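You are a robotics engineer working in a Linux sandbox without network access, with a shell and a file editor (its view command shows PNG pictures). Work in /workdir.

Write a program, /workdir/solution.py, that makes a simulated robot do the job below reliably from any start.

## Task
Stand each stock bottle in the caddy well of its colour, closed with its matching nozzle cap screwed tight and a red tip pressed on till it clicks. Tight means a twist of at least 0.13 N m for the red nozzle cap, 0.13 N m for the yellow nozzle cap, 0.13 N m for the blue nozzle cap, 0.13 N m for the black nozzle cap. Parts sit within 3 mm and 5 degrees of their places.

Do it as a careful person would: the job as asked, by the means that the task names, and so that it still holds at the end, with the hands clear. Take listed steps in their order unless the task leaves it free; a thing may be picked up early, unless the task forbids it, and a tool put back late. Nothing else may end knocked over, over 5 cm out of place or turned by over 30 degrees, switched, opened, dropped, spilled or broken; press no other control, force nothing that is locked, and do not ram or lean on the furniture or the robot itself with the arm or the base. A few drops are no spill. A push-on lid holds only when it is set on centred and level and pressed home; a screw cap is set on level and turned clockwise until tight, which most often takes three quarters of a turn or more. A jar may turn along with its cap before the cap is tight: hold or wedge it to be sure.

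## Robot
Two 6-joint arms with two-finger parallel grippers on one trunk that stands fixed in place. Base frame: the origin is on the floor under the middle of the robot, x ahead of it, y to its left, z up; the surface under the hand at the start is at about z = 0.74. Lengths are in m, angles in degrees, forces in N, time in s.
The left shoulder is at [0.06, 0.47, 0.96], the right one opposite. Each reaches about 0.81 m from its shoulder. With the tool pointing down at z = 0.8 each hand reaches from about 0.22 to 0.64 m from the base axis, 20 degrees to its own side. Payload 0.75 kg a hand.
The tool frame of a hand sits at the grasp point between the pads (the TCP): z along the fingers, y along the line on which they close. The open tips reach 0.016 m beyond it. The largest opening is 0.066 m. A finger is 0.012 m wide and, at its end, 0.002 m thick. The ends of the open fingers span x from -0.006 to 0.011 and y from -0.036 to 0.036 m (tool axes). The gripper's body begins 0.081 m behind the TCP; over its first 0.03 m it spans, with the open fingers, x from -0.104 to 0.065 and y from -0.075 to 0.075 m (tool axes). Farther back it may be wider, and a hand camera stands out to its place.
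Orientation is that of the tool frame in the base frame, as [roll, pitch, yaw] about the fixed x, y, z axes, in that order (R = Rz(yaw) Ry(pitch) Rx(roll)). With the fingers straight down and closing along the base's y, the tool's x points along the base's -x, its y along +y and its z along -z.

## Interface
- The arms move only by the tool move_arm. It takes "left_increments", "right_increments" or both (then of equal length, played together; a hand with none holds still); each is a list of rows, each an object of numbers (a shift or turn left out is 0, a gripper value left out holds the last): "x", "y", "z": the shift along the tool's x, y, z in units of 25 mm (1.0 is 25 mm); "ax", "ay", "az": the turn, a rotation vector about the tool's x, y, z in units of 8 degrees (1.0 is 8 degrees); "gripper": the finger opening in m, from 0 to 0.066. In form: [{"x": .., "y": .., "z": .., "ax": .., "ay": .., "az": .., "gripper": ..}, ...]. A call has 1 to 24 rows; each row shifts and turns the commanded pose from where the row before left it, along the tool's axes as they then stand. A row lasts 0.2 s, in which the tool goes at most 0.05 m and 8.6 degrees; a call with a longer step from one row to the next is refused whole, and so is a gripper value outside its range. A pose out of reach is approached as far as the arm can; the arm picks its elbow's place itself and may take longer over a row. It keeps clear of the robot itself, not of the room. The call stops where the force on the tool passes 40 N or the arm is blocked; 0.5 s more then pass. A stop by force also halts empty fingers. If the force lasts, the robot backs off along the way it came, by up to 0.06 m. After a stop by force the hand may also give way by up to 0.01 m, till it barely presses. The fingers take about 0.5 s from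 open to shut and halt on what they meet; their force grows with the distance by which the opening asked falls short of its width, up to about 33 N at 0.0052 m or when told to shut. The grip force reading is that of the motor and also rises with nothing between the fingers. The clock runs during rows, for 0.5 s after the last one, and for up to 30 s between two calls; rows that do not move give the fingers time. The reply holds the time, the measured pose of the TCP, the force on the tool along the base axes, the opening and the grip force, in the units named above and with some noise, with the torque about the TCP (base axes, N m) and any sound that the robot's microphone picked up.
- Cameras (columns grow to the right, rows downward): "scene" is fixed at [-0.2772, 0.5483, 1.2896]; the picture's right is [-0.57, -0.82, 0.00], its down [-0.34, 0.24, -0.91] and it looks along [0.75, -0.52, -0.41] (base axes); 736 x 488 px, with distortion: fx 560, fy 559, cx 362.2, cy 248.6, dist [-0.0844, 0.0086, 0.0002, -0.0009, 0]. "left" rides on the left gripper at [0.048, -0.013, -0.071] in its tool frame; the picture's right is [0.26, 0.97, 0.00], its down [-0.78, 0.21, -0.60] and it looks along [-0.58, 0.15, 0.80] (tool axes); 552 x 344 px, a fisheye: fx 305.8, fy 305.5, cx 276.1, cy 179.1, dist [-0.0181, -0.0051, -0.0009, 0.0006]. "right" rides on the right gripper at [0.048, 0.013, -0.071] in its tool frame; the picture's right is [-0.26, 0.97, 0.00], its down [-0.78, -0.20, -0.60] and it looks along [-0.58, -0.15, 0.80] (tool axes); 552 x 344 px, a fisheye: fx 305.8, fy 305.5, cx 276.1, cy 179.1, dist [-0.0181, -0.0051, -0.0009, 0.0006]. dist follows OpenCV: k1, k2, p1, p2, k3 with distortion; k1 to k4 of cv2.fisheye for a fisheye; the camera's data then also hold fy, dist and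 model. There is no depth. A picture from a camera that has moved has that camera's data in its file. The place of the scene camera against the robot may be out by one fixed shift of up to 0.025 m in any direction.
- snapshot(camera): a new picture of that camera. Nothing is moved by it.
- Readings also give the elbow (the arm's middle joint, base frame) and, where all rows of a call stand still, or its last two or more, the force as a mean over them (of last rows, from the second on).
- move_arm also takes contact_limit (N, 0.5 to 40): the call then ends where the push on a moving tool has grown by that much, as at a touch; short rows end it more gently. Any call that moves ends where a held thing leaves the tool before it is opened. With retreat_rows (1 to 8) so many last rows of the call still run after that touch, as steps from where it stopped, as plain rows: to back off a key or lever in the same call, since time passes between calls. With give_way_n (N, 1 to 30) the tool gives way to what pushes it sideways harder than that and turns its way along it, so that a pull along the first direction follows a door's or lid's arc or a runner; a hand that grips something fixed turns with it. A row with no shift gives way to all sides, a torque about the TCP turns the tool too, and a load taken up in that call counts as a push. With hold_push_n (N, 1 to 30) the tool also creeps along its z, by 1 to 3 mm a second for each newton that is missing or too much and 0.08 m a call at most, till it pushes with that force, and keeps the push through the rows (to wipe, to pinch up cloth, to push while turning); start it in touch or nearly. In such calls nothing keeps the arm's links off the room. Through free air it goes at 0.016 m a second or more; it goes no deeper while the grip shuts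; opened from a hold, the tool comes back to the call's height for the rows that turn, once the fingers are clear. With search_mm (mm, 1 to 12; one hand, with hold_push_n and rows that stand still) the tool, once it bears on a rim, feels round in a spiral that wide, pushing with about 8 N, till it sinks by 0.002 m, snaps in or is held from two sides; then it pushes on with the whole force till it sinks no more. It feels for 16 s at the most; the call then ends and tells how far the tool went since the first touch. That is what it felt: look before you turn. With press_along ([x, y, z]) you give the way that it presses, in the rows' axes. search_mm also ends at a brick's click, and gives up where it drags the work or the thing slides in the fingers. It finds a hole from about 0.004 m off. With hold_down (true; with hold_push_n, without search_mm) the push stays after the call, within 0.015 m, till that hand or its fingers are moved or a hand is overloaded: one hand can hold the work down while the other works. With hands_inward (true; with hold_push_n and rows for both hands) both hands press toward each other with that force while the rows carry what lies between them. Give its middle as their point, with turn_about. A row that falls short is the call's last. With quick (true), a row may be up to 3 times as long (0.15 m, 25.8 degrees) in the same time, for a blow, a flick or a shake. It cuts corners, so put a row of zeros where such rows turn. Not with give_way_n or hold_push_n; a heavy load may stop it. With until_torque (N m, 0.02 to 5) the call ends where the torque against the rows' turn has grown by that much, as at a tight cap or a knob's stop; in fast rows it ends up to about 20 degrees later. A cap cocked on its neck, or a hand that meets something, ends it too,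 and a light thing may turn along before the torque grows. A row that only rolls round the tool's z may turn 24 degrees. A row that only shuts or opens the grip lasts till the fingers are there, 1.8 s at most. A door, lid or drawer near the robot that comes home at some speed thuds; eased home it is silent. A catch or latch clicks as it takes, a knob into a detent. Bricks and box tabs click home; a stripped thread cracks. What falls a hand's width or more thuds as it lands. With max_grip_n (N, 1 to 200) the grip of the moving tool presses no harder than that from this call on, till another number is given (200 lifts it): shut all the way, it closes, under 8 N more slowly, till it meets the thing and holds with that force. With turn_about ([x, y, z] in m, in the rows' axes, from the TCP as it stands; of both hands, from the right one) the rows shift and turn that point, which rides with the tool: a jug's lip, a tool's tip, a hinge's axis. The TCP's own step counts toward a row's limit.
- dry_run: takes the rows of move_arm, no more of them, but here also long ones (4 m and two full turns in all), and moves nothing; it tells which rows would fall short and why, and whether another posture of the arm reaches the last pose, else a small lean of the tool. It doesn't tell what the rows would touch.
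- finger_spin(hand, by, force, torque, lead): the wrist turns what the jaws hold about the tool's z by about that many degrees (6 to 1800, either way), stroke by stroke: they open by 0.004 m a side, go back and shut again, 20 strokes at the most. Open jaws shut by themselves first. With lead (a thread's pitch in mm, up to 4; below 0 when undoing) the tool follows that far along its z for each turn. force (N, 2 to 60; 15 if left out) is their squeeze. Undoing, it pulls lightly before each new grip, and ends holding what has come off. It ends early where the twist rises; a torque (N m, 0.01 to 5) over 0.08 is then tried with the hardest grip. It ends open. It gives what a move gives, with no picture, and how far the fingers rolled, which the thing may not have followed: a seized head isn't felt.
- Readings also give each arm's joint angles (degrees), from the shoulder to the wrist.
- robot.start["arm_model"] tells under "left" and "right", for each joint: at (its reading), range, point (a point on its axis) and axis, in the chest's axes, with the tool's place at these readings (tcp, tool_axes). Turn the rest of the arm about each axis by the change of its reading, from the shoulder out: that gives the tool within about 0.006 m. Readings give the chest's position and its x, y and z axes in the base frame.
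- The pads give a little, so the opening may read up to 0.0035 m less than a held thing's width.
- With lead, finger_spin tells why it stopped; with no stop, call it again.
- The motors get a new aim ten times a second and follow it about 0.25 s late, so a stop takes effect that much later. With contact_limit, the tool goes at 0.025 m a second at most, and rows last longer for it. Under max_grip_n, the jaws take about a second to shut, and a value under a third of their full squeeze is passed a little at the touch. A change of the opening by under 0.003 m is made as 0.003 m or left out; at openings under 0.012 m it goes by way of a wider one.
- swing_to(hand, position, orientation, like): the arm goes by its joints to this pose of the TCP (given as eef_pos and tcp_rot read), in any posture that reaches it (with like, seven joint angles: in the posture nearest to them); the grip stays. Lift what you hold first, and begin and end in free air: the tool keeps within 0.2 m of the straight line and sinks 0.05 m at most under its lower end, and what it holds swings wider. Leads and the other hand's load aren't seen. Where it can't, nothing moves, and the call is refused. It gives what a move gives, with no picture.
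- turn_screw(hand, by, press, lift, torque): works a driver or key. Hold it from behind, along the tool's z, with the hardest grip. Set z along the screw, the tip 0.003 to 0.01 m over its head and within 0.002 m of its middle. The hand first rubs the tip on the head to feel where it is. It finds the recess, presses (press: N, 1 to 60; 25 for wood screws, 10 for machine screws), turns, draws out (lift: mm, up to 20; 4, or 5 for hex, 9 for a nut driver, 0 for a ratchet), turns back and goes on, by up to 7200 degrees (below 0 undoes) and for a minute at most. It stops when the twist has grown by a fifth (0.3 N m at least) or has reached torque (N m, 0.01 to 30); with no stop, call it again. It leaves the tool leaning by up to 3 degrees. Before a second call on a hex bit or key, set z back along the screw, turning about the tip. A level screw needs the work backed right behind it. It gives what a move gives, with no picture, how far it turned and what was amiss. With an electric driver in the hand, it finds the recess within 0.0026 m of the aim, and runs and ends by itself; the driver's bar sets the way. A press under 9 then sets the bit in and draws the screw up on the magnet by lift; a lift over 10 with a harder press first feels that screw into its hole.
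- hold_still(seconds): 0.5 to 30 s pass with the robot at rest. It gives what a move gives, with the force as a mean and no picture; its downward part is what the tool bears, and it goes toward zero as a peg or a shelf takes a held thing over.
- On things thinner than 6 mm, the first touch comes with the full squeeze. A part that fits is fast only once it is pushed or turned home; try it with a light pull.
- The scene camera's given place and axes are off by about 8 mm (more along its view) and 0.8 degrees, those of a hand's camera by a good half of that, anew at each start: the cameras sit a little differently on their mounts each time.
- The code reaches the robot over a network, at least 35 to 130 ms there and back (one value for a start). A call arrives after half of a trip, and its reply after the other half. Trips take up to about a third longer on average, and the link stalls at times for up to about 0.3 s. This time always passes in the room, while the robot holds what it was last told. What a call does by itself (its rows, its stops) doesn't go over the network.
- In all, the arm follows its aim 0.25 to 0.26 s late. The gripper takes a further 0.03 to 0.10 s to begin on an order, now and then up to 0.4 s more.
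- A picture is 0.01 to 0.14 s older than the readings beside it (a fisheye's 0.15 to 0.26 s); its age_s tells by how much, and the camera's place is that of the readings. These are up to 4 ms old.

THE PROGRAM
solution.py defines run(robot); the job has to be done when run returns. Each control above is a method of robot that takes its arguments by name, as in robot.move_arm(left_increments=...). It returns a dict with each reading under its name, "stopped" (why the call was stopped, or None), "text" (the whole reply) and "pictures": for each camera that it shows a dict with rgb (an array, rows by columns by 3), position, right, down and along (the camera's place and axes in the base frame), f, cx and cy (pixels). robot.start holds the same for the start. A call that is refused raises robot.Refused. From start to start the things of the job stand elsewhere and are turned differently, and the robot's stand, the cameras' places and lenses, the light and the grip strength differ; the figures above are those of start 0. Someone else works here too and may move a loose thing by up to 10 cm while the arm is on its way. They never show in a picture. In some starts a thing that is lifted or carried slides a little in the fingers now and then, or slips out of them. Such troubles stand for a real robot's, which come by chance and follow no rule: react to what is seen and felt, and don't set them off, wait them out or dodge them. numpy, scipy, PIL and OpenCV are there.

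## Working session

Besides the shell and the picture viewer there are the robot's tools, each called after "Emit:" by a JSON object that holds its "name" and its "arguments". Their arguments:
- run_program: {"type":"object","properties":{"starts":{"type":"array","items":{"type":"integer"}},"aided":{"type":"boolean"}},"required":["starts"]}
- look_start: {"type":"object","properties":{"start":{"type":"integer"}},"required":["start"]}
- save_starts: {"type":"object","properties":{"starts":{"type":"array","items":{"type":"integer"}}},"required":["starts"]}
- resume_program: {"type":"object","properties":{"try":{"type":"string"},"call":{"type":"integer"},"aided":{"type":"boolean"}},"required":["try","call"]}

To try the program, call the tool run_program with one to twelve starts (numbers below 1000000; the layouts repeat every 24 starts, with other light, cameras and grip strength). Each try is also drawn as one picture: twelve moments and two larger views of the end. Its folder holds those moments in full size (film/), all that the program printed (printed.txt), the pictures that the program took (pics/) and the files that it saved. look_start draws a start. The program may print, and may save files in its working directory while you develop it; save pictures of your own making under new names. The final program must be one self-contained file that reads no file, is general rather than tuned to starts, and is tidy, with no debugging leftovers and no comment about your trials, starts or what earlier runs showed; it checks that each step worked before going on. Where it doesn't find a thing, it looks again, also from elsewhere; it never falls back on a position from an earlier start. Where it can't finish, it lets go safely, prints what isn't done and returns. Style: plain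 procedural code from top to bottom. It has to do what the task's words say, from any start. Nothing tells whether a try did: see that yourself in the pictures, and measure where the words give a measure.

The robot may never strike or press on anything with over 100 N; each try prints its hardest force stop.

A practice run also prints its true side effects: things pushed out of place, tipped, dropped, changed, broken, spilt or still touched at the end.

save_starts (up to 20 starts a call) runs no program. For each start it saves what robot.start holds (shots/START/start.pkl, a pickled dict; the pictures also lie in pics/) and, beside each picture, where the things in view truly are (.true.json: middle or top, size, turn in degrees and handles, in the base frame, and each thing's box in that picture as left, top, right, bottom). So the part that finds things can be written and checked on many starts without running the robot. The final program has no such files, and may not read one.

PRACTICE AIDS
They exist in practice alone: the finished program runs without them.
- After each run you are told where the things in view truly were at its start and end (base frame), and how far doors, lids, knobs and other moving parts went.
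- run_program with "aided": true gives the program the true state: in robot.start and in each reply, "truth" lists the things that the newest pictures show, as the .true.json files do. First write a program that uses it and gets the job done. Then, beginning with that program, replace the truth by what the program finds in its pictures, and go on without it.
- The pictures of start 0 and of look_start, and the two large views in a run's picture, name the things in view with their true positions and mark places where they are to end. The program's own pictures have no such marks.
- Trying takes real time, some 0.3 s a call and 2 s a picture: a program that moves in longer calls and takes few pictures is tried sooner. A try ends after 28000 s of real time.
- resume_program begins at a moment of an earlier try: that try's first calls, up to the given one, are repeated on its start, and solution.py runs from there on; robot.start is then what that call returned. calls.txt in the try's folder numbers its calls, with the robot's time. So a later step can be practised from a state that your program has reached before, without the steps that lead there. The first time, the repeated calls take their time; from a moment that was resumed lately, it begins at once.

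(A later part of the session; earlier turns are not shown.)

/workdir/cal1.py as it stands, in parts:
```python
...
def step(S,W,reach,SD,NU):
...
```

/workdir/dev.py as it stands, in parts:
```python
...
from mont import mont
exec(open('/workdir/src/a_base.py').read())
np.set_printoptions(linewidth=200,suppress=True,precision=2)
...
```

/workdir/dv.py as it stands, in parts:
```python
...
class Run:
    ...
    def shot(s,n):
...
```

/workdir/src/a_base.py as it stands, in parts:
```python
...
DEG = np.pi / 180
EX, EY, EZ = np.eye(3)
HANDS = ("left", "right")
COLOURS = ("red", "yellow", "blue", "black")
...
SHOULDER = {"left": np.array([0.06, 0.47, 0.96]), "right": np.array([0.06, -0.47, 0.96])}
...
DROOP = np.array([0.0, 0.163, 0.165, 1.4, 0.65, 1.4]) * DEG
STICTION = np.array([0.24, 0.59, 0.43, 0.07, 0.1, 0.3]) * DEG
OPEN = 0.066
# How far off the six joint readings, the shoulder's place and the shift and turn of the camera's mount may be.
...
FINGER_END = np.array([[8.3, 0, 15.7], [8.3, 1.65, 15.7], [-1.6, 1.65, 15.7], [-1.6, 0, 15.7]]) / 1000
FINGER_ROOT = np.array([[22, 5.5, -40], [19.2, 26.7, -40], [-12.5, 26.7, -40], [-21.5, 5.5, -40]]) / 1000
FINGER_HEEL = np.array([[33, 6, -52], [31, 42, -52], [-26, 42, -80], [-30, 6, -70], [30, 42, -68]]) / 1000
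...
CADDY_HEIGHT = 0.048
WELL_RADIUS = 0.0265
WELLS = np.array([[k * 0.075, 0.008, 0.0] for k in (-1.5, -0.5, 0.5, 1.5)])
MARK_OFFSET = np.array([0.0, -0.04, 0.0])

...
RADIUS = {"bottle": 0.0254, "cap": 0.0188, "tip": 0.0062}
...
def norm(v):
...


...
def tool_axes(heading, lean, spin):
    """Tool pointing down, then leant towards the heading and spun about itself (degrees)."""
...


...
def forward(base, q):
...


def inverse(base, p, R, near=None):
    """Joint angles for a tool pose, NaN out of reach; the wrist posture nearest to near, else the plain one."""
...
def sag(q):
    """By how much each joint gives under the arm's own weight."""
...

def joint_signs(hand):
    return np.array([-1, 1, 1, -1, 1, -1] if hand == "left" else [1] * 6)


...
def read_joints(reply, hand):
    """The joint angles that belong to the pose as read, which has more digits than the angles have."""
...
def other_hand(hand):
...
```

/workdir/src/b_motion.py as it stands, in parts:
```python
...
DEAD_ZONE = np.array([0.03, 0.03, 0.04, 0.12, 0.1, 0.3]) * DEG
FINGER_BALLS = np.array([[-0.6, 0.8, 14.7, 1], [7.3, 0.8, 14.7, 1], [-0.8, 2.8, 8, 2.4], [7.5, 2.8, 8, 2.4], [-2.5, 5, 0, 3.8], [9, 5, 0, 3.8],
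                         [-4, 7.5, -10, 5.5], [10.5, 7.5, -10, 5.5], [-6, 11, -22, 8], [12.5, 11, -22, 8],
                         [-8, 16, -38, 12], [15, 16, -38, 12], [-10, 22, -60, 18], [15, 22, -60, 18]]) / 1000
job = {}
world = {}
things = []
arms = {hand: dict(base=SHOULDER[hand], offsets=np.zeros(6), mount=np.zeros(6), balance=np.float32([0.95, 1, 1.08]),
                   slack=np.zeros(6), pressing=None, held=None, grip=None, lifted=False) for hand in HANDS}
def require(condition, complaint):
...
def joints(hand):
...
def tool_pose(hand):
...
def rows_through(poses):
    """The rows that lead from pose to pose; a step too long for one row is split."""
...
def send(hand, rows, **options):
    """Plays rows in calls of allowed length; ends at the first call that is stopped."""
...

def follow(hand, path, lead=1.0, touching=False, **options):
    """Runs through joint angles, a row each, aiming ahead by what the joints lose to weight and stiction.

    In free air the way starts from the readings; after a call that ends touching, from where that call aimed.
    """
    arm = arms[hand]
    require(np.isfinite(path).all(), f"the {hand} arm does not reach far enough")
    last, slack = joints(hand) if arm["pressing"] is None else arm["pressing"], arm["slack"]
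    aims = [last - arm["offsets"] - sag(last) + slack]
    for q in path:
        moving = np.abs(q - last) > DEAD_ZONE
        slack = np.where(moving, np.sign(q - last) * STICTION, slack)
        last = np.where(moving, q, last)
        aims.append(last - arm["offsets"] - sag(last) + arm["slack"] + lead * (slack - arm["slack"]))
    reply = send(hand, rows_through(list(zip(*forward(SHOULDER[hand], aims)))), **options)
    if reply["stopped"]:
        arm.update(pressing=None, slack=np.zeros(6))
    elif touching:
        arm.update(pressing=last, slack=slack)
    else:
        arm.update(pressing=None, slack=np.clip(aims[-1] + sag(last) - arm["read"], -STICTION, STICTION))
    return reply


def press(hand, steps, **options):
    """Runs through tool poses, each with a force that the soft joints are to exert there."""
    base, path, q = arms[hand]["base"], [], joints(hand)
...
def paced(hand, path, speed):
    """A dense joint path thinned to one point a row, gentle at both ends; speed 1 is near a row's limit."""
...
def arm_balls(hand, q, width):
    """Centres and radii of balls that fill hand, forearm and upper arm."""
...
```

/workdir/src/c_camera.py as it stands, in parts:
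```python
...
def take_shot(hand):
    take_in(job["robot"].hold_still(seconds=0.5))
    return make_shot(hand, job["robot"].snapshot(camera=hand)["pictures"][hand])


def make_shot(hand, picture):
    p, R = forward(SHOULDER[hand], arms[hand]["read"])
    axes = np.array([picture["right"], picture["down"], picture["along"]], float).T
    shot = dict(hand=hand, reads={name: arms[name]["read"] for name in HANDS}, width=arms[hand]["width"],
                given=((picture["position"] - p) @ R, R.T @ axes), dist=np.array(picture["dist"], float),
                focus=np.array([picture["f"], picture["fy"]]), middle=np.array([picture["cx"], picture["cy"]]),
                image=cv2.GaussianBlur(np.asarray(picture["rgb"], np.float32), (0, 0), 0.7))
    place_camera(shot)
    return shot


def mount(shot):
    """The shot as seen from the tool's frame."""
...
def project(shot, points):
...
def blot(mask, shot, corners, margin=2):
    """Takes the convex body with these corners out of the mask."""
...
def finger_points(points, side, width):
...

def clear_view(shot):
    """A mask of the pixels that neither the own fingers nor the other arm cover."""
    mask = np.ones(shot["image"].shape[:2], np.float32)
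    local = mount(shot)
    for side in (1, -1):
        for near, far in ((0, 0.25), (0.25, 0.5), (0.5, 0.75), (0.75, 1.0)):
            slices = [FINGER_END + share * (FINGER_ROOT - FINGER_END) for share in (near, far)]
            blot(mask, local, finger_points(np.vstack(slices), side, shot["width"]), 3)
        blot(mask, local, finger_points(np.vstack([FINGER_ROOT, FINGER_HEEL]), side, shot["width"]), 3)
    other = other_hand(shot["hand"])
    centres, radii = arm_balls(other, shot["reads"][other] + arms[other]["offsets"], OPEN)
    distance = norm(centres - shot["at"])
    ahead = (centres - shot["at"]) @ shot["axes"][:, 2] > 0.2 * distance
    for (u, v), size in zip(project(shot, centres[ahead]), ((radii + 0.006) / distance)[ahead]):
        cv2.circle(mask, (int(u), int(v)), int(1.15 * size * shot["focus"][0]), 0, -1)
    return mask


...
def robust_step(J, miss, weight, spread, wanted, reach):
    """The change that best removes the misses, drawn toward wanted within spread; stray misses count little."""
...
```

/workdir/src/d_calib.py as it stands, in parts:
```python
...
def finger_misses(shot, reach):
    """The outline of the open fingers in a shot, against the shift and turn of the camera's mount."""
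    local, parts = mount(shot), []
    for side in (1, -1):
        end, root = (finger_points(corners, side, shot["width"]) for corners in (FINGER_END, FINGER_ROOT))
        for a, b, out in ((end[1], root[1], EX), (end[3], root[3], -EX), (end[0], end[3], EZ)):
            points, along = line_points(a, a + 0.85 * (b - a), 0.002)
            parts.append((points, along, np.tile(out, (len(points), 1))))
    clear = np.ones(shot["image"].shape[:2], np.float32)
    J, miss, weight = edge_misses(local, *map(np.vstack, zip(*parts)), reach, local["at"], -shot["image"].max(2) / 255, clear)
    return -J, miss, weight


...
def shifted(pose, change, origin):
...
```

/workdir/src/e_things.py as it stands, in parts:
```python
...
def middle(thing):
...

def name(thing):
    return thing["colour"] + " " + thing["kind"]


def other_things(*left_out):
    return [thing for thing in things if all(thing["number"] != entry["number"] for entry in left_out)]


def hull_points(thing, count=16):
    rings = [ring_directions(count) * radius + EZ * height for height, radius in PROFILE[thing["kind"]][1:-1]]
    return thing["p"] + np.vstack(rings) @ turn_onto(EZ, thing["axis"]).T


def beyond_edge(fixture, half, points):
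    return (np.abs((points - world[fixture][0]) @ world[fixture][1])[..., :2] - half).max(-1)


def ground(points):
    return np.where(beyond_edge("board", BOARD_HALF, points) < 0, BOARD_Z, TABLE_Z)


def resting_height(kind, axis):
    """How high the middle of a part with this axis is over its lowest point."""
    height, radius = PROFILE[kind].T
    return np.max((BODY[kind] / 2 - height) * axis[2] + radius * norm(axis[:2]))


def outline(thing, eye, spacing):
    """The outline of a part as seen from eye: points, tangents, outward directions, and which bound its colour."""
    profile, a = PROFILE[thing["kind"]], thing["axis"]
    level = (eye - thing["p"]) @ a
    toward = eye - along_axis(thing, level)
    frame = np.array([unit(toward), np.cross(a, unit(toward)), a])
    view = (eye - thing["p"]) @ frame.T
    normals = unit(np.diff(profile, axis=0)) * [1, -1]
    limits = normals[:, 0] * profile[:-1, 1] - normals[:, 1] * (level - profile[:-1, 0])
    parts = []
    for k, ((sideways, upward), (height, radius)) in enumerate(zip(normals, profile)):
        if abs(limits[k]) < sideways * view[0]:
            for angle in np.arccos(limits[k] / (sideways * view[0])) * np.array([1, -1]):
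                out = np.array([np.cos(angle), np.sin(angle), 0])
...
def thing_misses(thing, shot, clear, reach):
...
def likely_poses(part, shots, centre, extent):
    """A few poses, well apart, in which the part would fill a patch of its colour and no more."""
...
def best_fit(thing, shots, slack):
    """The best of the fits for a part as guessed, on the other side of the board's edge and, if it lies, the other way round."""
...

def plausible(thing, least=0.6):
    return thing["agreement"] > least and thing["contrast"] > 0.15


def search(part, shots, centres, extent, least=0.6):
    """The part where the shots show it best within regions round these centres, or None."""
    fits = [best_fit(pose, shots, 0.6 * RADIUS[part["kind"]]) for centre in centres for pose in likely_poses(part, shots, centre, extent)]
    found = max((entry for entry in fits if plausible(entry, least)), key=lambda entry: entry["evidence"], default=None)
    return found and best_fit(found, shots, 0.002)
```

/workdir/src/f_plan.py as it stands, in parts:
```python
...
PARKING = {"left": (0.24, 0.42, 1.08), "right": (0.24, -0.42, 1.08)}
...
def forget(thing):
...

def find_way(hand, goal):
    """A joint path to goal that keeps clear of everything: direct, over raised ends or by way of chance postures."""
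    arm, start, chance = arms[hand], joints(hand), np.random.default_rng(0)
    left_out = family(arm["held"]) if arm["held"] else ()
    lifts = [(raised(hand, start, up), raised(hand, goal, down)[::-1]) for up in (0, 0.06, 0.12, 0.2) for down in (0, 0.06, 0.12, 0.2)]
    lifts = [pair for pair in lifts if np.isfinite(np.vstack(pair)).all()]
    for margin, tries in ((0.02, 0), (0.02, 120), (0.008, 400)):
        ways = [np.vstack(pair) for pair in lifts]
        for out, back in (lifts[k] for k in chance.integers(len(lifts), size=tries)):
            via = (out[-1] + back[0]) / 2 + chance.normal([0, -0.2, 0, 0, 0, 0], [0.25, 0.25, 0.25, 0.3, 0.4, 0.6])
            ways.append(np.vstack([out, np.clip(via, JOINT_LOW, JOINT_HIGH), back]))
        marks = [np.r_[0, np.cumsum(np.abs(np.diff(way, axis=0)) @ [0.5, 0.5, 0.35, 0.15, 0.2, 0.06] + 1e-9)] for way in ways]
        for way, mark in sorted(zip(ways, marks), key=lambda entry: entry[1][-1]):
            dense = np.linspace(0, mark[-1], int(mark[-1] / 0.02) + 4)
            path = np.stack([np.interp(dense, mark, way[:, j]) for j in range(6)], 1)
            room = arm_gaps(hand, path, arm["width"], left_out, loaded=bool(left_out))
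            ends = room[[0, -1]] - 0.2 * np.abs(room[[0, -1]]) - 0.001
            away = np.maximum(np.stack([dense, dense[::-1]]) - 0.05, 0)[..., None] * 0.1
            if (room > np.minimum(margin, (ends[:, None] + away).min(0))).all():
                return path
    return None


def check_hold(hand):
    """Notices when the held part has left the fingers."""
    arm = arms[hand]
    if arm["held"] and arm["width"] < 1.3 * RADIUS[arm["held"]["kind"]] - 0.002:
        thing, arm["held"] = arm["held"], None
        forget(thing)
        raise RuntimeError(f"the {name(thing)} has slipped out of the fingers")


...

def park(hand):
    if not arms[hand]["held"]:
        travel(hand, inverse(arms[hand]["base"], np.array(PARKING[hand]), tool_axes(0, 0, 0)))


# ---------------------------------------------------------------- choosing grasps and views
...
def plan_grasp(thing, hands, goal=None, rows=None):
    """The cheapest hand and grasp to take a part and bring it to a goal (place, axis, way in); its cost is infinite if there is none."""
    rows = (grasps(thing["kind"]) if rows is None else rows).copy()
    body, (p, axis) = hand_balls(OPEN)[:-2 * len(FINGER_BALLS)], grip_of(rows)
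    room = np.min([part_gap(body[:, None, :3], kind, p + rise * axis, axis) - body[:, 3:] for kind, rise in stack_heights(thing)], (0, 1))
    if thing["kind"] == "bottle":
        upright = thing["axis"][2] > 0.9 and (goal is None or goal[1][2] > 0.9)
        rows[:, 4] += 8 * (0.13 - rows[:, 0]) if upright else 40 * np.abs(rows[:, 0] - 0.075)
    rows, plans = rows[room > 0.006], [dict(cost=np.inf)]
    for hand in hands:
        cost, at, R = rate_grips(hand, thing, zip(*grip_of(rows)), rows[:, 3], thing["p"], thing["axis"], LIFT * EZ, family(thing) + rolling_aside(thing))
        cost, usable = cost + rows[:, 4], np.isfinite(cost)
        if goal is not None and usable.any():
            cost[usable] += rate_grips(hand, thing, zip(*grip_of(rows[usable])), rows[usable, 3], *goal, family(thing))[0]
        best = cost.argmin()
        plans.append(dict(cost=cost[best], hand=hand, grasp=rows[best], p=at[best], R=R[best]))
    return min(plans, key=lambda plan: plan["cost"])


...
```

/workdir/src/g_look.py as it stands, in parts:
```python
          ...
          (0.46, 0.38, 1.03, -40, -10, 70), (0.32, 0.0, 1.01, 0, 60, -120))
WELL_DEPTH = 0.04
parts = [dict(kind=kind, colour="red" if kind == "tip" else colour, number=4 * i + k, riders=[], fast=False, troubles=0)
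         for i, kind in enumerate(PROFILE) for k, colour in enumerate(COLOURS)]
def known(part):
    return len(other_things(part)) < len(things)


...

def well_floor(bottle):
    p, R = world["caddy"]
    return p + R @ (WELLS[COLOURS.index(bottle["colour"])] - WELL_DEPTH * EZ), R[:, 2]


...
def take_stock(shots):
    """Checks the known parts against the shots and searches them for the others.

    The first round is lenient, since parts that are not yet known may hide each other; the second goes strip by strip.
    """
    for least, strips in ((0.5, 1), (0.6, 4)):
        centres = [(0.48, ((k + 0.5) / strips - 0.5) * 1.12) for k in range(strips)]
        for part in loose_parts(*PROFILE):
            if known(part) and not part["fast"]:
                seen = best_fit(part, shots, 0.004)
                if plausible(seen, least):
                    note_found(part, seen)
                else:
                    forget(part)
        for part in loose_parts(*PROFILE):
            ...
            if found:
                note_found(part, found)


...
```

```bash
cd /workdir; cp -r src src_016; cat > /tmp/ed.py <<'EOF'
import re
def sub(f,a,b,n=1):
    s=open('src/'+f).read(); assert s.count(a)>=1,(f,a); assert n is None or s.count(a)==n,(f,a,s.count(a)); open('src/'+f,'w').write(s.replace(a,b))
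def cut(f,name):
    s=open('src/'+f).read(); m=re.search(r'^def %s\(.*?(?=^\S|\Z)'%name,s,re.S|re.M); assert m,name
    i=m.start(); m2=re.compile(r'^\S',re.M).search(s,s.index('\n',i)); j=m2.start() if m2 else len(s)
    open('src/'+f,'w').write((s[:i]+s[j:]).rstrip('\n')+'\n'); return s[i:j]
def rep(f,name,new):
    s=open('src/'+f).read(); i=re.search(r'^def %s\('%name,s,re.M).start(); m2=re.compile(r'^\S',re.M).search(s,s.index('\n',i)); j=m2.start() if m2 else len(s)
    open('src/'+f,'w').write(s[:i]+new.strip('\n')+('\n\n\n' if m2 else '\n')+s[j:])
EOF
cp /tmp/ed.py ed.py; cat > /tmp/a.py <<'EOF'
from ed import *
sub('a_base.py','STICTION = np.array([0.24, 0.59, 0.43, 0.07, 0.1, 0.3]) * DEG\n','STICTION = np.array([0.26, 0.1, 0.22, 0.07, 0.1, 0.28]) * DEG\nSTICTION_PER_SAG = np.array([0.0, 0.57, 0.5, 0.34, 0.17, 0.0])\n')
sub('a_base.py','''def joint_signs(''','''def stiction(q):
    """By how much each joint trails its aim before it moves."""
    return STICTION + STICTION_PER_SAG * np.abs(sag(q))


def joint_signs(''')
for f,n in (('e_things.py','name'),('e_things.py','other_things'),('f_plan.py','family'),('f_plan.py','forget'),('f_plan.py','check_hold'),('b_motion.py','put')): cut(f,n)
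rep('b_motion.py','take_in','''
def name(thing):
    return thing["colour"] + " " + thing["kind"]


def family(thing):
    """A part and the parts that are fixed on it."""
    return [thing] + [part for rider, _ in thing["riders"] for part in family(rider)]


def other_things(*left_out):
    return [thing for thing in things if all(thing["number"] != entry["number"] for entry in left_out)]


def put(thing, p, axis):
    """Notes where a part is, and with it the parts that are fixed on it."""
    thing["p"], thing["axis"] = p, axis
    for rider, height in thing["riders"]:
        put(rider, p + height * axis, axis)


def lose(thing, complaint):
    """Forgets where a part is, and breaks off the step."""
    things[:] = other_things(*family(thing))
    raise RuntimeError(f"the {name(thing)} {complaint}")


def take_in(reply):
    """Keeps the readings of a reply, moves held parts along with their hands, and notices when one has left them."""
    job["reply"] = reply
    job["heard"] = job.get("heard", "") + str(reply.get("heard", ""))
    for hand, arm in arms.items():
        arm["read"], arm["width"] = read_joints(reply, hand), reply[hand + "_opening"]
    for hand, arm in arms.items():
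        thing, (p, R) = arm["held"], tool_pose(hand)
        if thing and arm["width"] < 1.2 * RADIUS[thing["kind"]] - 0.003:
            arm.update(held=None, lifted=False, pressing=None)
            lose(thing, "has slipped out of the fingers")
        if thing:
            put(thing, p + R @ arm["grip"][0], R @ arm["grip"][1])
    return reply


def wait(seconds):
    return take_in(job["robot"].hold_still(seconds=seconds))
''')
rep('b_motion.py','follow','''
def follow(hand, path, lead=1.0, touching=False, **options):
    """Runs through joint angles, a row each, aiming ahead by what the joints lose to weight and stiction.

    In free air the way starts from the readings; after a call that ends touching, from where that call aimed.
    """
    arm, start = arms[hand], joints(hand)
    require(np.isfinite(path).all(), f"the {hand} arm does not reach far enough")
    last, slack = start if arm["pressing"] is None else arm["pressing"], arm["slack"]
    aims = [last - arm["offsets"] - sag(last) + slack]
    for q in path:
        moving = np.abs(q - last) > DEAD_ZONE
        slack = np.where(moving, np.sign(q - last) * stiction(q), slack)
        last = np.where(moving, q, last)
        aims.append(last - arm["offsets"] - sag(last) + arm["slack"] + lead * (slack - arm["slack"]))
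    reply = send(hand, rows_through(list(zip(*forward(SHOULDER[hand], aims)))), **options)
    if reply["stopped"]:
        arm.update(pressing=None, slack=np.zeros(6))
    elif touching:
        arm.update(pressing=last, slack=slack)
    else:
        stuck = np.abs(joints(hand) - start) < 0.3 * np.abs(last - start)
        limit = stiction(last) * np.where(stuck, 0.8, 1)
        arm.update(pressing=None, slack=np.clip(aims[-1] + sag(last) - arm["read"], -limit, limit))
    return reply
''')
sub('c_camera.py','take_in(job["robot"].hold_still(seconds=0.5))','wait(0.5)')
sub('c_camera.py','''reads={name: arms[name]["read"] for name in HANDS}, width=arms[hand]["width"],''','''reads={side: arms[side]["read"] for side in HANDS}, widths={side: arms[side]["width"] for side in HANDS},''')
rep('c_camera.py','clear_view','''
def finger_pieces(width):
    """The corners of convex pieces that make up both fingers, in the tool's frame."""
    slices = [FINGER_END + share * (FINGER_ROOT - FINGER_END) for share in np.linspace(0, 1, 5)] + [FINGER_HEEL]
    return [finger_points(np.vstack(pair), side, width) for side in (1, -1) for pair in zip(slices, slices[1:])]


def clear_view(shot):
    """A mask of the pixels that neither the own fingers nor the other arm cover."""
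    mask, other = np.ones(shot["image"].shape[:2], np.float32), other_hand(shot["hand"])
    for corners in finger_pieces(shot["widths"][shot["hand"]]):
        blot(mask, mount(shot), corners, 3)
    q = shot["reads"][other] + arms[other]["offsets"]
    p, R = forward(arms[other]["base"], q)
    for corners in finger_pieces(shot["widths"][other]):
        blot(mask, shot, p + corners @ R.T, 2)
    centres, radii = arm_balls(other, q, shot["widths"][other])
    distance = norm(centres - shot["at"])
    drawn = ((centres - shot["at"]) @ shot["axes"][:, 2] > 0.2 * distance) & (radii > FINGER_BALLS[:-2, 3].max())
    for (u, v), size in zip(project(shot, centres[drawn]), ((radii + 0.006) / distance)[drawn]):
        cv2.circle(mask, (int(u), int(v)), int(1.15 * size * shot["focus"][0]), 0, -1)
    return mask
''')
sub('d_calib.py','finger_points(corners, side, shot["width"])','finger_points(corners, side, shot["widths"][shot["hand"]])')
rep('e_things.py','fit','''
def reach_for(thing, shot, slack):
    """The pixels within which to seek the edges of a part that may be off by slack."""
    return int(min(3 + slack * shot["focus"][0] / norm(middle(thing) - shot["at"]), 40))


def fit(thing, views, spread, frame=np.eye(3), slack=0.005):
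    """The part moved to where its outline meets the edges in the views, with how well they agree then.

    spread tells how far it may shift and turn along the axes of frame, slack how far off the edges may be at first.
    """
    thing, total, axes = dict(thing, agreement=0, contrast=0, evidence=0, match=0, shown=0), np.zeros(6), np.kron(np.eye(2), frame)
    if not views:
        return thing
    for share in (1, 0.7, 0.5, 0.3, 0.15, 0):
        reaches = [reach_for(thing, shot, share * slack) for shot, _ in views]
        J, miss, weight, coloured, contrast = map(np.concatenate, zip(*[thing_misses(thing, *view, reach) for view, reach in zip(views, reaches)]))
        change = robust_step(J @ axes, miss, weight, np.array(spread), -total, max(reaches))
        total += change
        thing["p"], thing["axis"] = shifted((thing["p"], thing["axis"]), axes @ change, middle(thing))
    left, shown = miss - J @ axes @ change, weight >= 0
    met = np.clip(weight / 0.5, 0, 1) * np.exp(-0.5 * (left / 1.3) ** 2)
    thing["shown"] = shown.sum()
    thing["match"] = np.sum((weight > 0.12) & (np.abs(left) < 2)) / (shown.sum() + 5)
    thing["agreement"] = met[shown & coloured].sum() / (np.sum(shown & coloured) + 5)
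    thing["contrast"] = contrast[shown & coloured].sum() / (np.sum(shown & coloured) + 5)
    thing["evidence"] = np.sum((met - 0.4 + (contrast - 0.2) * coloured)[shown])
    return thing
''')
sub('e_things.py','''def plausible(''','''def well_floor(colour):
    p, R = world["caddy"]
    return p + R @ (WELLS[COLOURS.index(colour)] - WELL_DEPTH * EZ), R[:, 2]


def plausible(''')
sub('e_things.py','''    fits = [best_fit(pose, shots, 0.6 * RADIUS[part["kind"]]) for centre in centres for pose in likely_poses(part, shots, centre, extent)]
''','''    poses = [pose for centre in centres for pose in likely_poses(part, shots, centre, extent)]
    poses += [dict(part, p=p, axis=axis) for p, axis in map(well_floor, COLOURS) if part["kind"] == "bottle"]
    fits = [best_fit(pose, shots, 0.6 * RADIUS[part["kind"]]) for pose in poses]
''')
sub('a_base.py','WELL_RADIUS = 0.0265\n','WELL_RADIUS = 0.0265\nWELL_DEPTH = 0.04\n')
sub('g_look.py','WELL_DEPTH = 0.04\n',''); cut('g_look.py','well_floor')
sub('g_look.py','well_floor(bottle)','well_floor(bottle["colour"])')
sub('g_look.py','forget(part)','things[:] = other_things(*family(part))')
rep('f_plan.py','travel','''
def parking(hand):
    return inverse(arms[hand]["base"], np.array(PARKING[hand]), tool_axes(0, 0, 0))


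def travel(hand, goal):
    """Moves to the joint angles goal; where there is no way from here, by way of a place high up."""
    base = arms[hand]["base"]
    for _ in range(4):
        path = find_way(hand, joints(hand), goal)
        for via in (inverse(base, np.array(PARKING[hand]) * [1.6, 0.5, 1], tool_axes(0, 0, 0)), parking(hand)):
            if path is None:
                legs = find_way(hand, joints(hand), via), find_way(hand, via, goal)
                path = None if any(leg is None for leg in legs) else np.vstack(legs)
        require(path is not None, f"the {hand} arm finds no free way")
        stopped = follow(hand, paced(hand, path, 0.7 if arms[hand]["held"] else 1.0))["stopped"]
        if stopped:
            wait(1)
        require(not stopped, f"the {hand} arm was stopped: {stopped}")
        if norm(tool_pose(hand)[0] - forward(base, goal)[0]) < 0.015 and abs(joints(hand)[3] - goal[3]) < 30 * DEG:
            return
    raise RuntimeError(f"the {hand} arm does not get where it is sent")
''')
rep('f_plan.py','park','''
def park(hand):
    if not arms[hand]["held"] and np.abs(joints(hand) - parking(hand)).max() > 3 * DEG:
        travel(hand, parking(hand))
''')
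sub('f_plan.py','def find_way(hand, goal):','def find_way(hand, start, goal):')
sub('f_plan.py','arm, start, chance = arms[hand], joints(hand), np.random.default_rng(0)','arm, chance = arms[hand], np.random.default_rng(0)')
sub('f_plan.py','''    rows, plans = rows[room > 0.006], [dict(cost=np.inf)]
''','''    rows[:, 4] += min(thing["troubles"], 3) * np.random.default_rng(thing["troubles"]).uniform(-0.5, 0.5, len(rows))
    rows, plans = rows[room > 0.006], [dict(cost=np.inf)]
''')
EOF
./py /tmp/a.py; sed -n 1,30p src/f_plan.py; grep -n "check_hold\|forget\|well_floor" src/*.py | grep -v old_
```

```text
# ---------------------------------------------------------------- keeping clear

# The parts as cylinders: from, to, radius.
CYLINDERS = {"bottle": ((0, 0.143, 0.0254), (0.143, 0.162, 0.0165)), "cap": ((0, 0.015, 0.019), (0.015, 0.034, 0.006)), "tip": ((0, 0.02, 0.0065),)}
# Heights and radii of balls that cover a carried part.
LOAD_BALLS = {"bottle": [(z, 0.028) for z in (0.014, 0.04, 0.07, 0.1, 0.128)] + [(0.152, 0.019)], "cap": [(0.01, 0.021), (0.029, 0.006)], "tip": [(0.01, 0.012)]}
OVER_BOTTLES = 0.95
BACK_OFF = 0.045
LIFT = 0.045
PARKING = {"left": (0.24, 0.42, 1.08), "right": (0.24, -0.42, 1.08)}


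def stack_heights(thing, height=0.0):
    return [(thing["kind"], height)] + [entry for rider, rise in thing["riders"] for entry in stack_heights(rider, height + rise)]


def box_gap(centres, pose, low, high):
    local = (centres - pose[0]) @ pose[1]
    beyond = np.maximum(low - local, local - high)
    return norm(np.maximum(beyond, 0)) + np.minimum(beyond.max(-1), 0)


def part_gap(centres, kind, p, axis):
    height = np.einsum("...i,...i", centres - p, axis)
    off = np.sqrt(np.maximum(np.einsum("...i,...i", centres - p, centres - p) - height ** 2, 0))
    beyond = [(np.maximum(low - height, height - high), off - radius) for low, high, radius in CYLINDERS[kind]]
    return np.min([np.hypot(np.maximum(a, 0), np.maximum(b, 0)) + np.minimum(np.maximum(a, b), 0) for a, b in beyond], 0)

src/e_things.py:206:def well_floor(colour):
src/e_things.py:218:    poses += [dict(part, p=p, axis=axis) for p, axis in map(well_floor, COLOURS) if part["kind"] == "bottle"]
src/g_look.py:68:            put(bottle, *well_floor(bottle["colour"]))
src/h_handle.py:59:    check_hold(hand)
src/h_handle.py:88:    check_hold(hand)
src/h_handle.py:104:    check_hold(hand)
src/i_job.py:67:    check_hold("right")
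src/i_job.py:148:    return min(norm((well_floor(bottle)[0] - middle(part))[:2]) for bottle in loose_parts("bottle"))
src/i_job.py:201:        if known(part) and norm((middle(part) - well_floor(bottle)[0])[:2]) < 0.15:
src/i_job.py:202:            put(bottle, *well_floor(bottle))
src/i_job.py:211:    floor, axis = well_floor(bottle)
src/i_job.py:224:    floor, axis = well_floor(bottle)
src/i_job.py:245:    floor, axis = well_floor(bottle)
```

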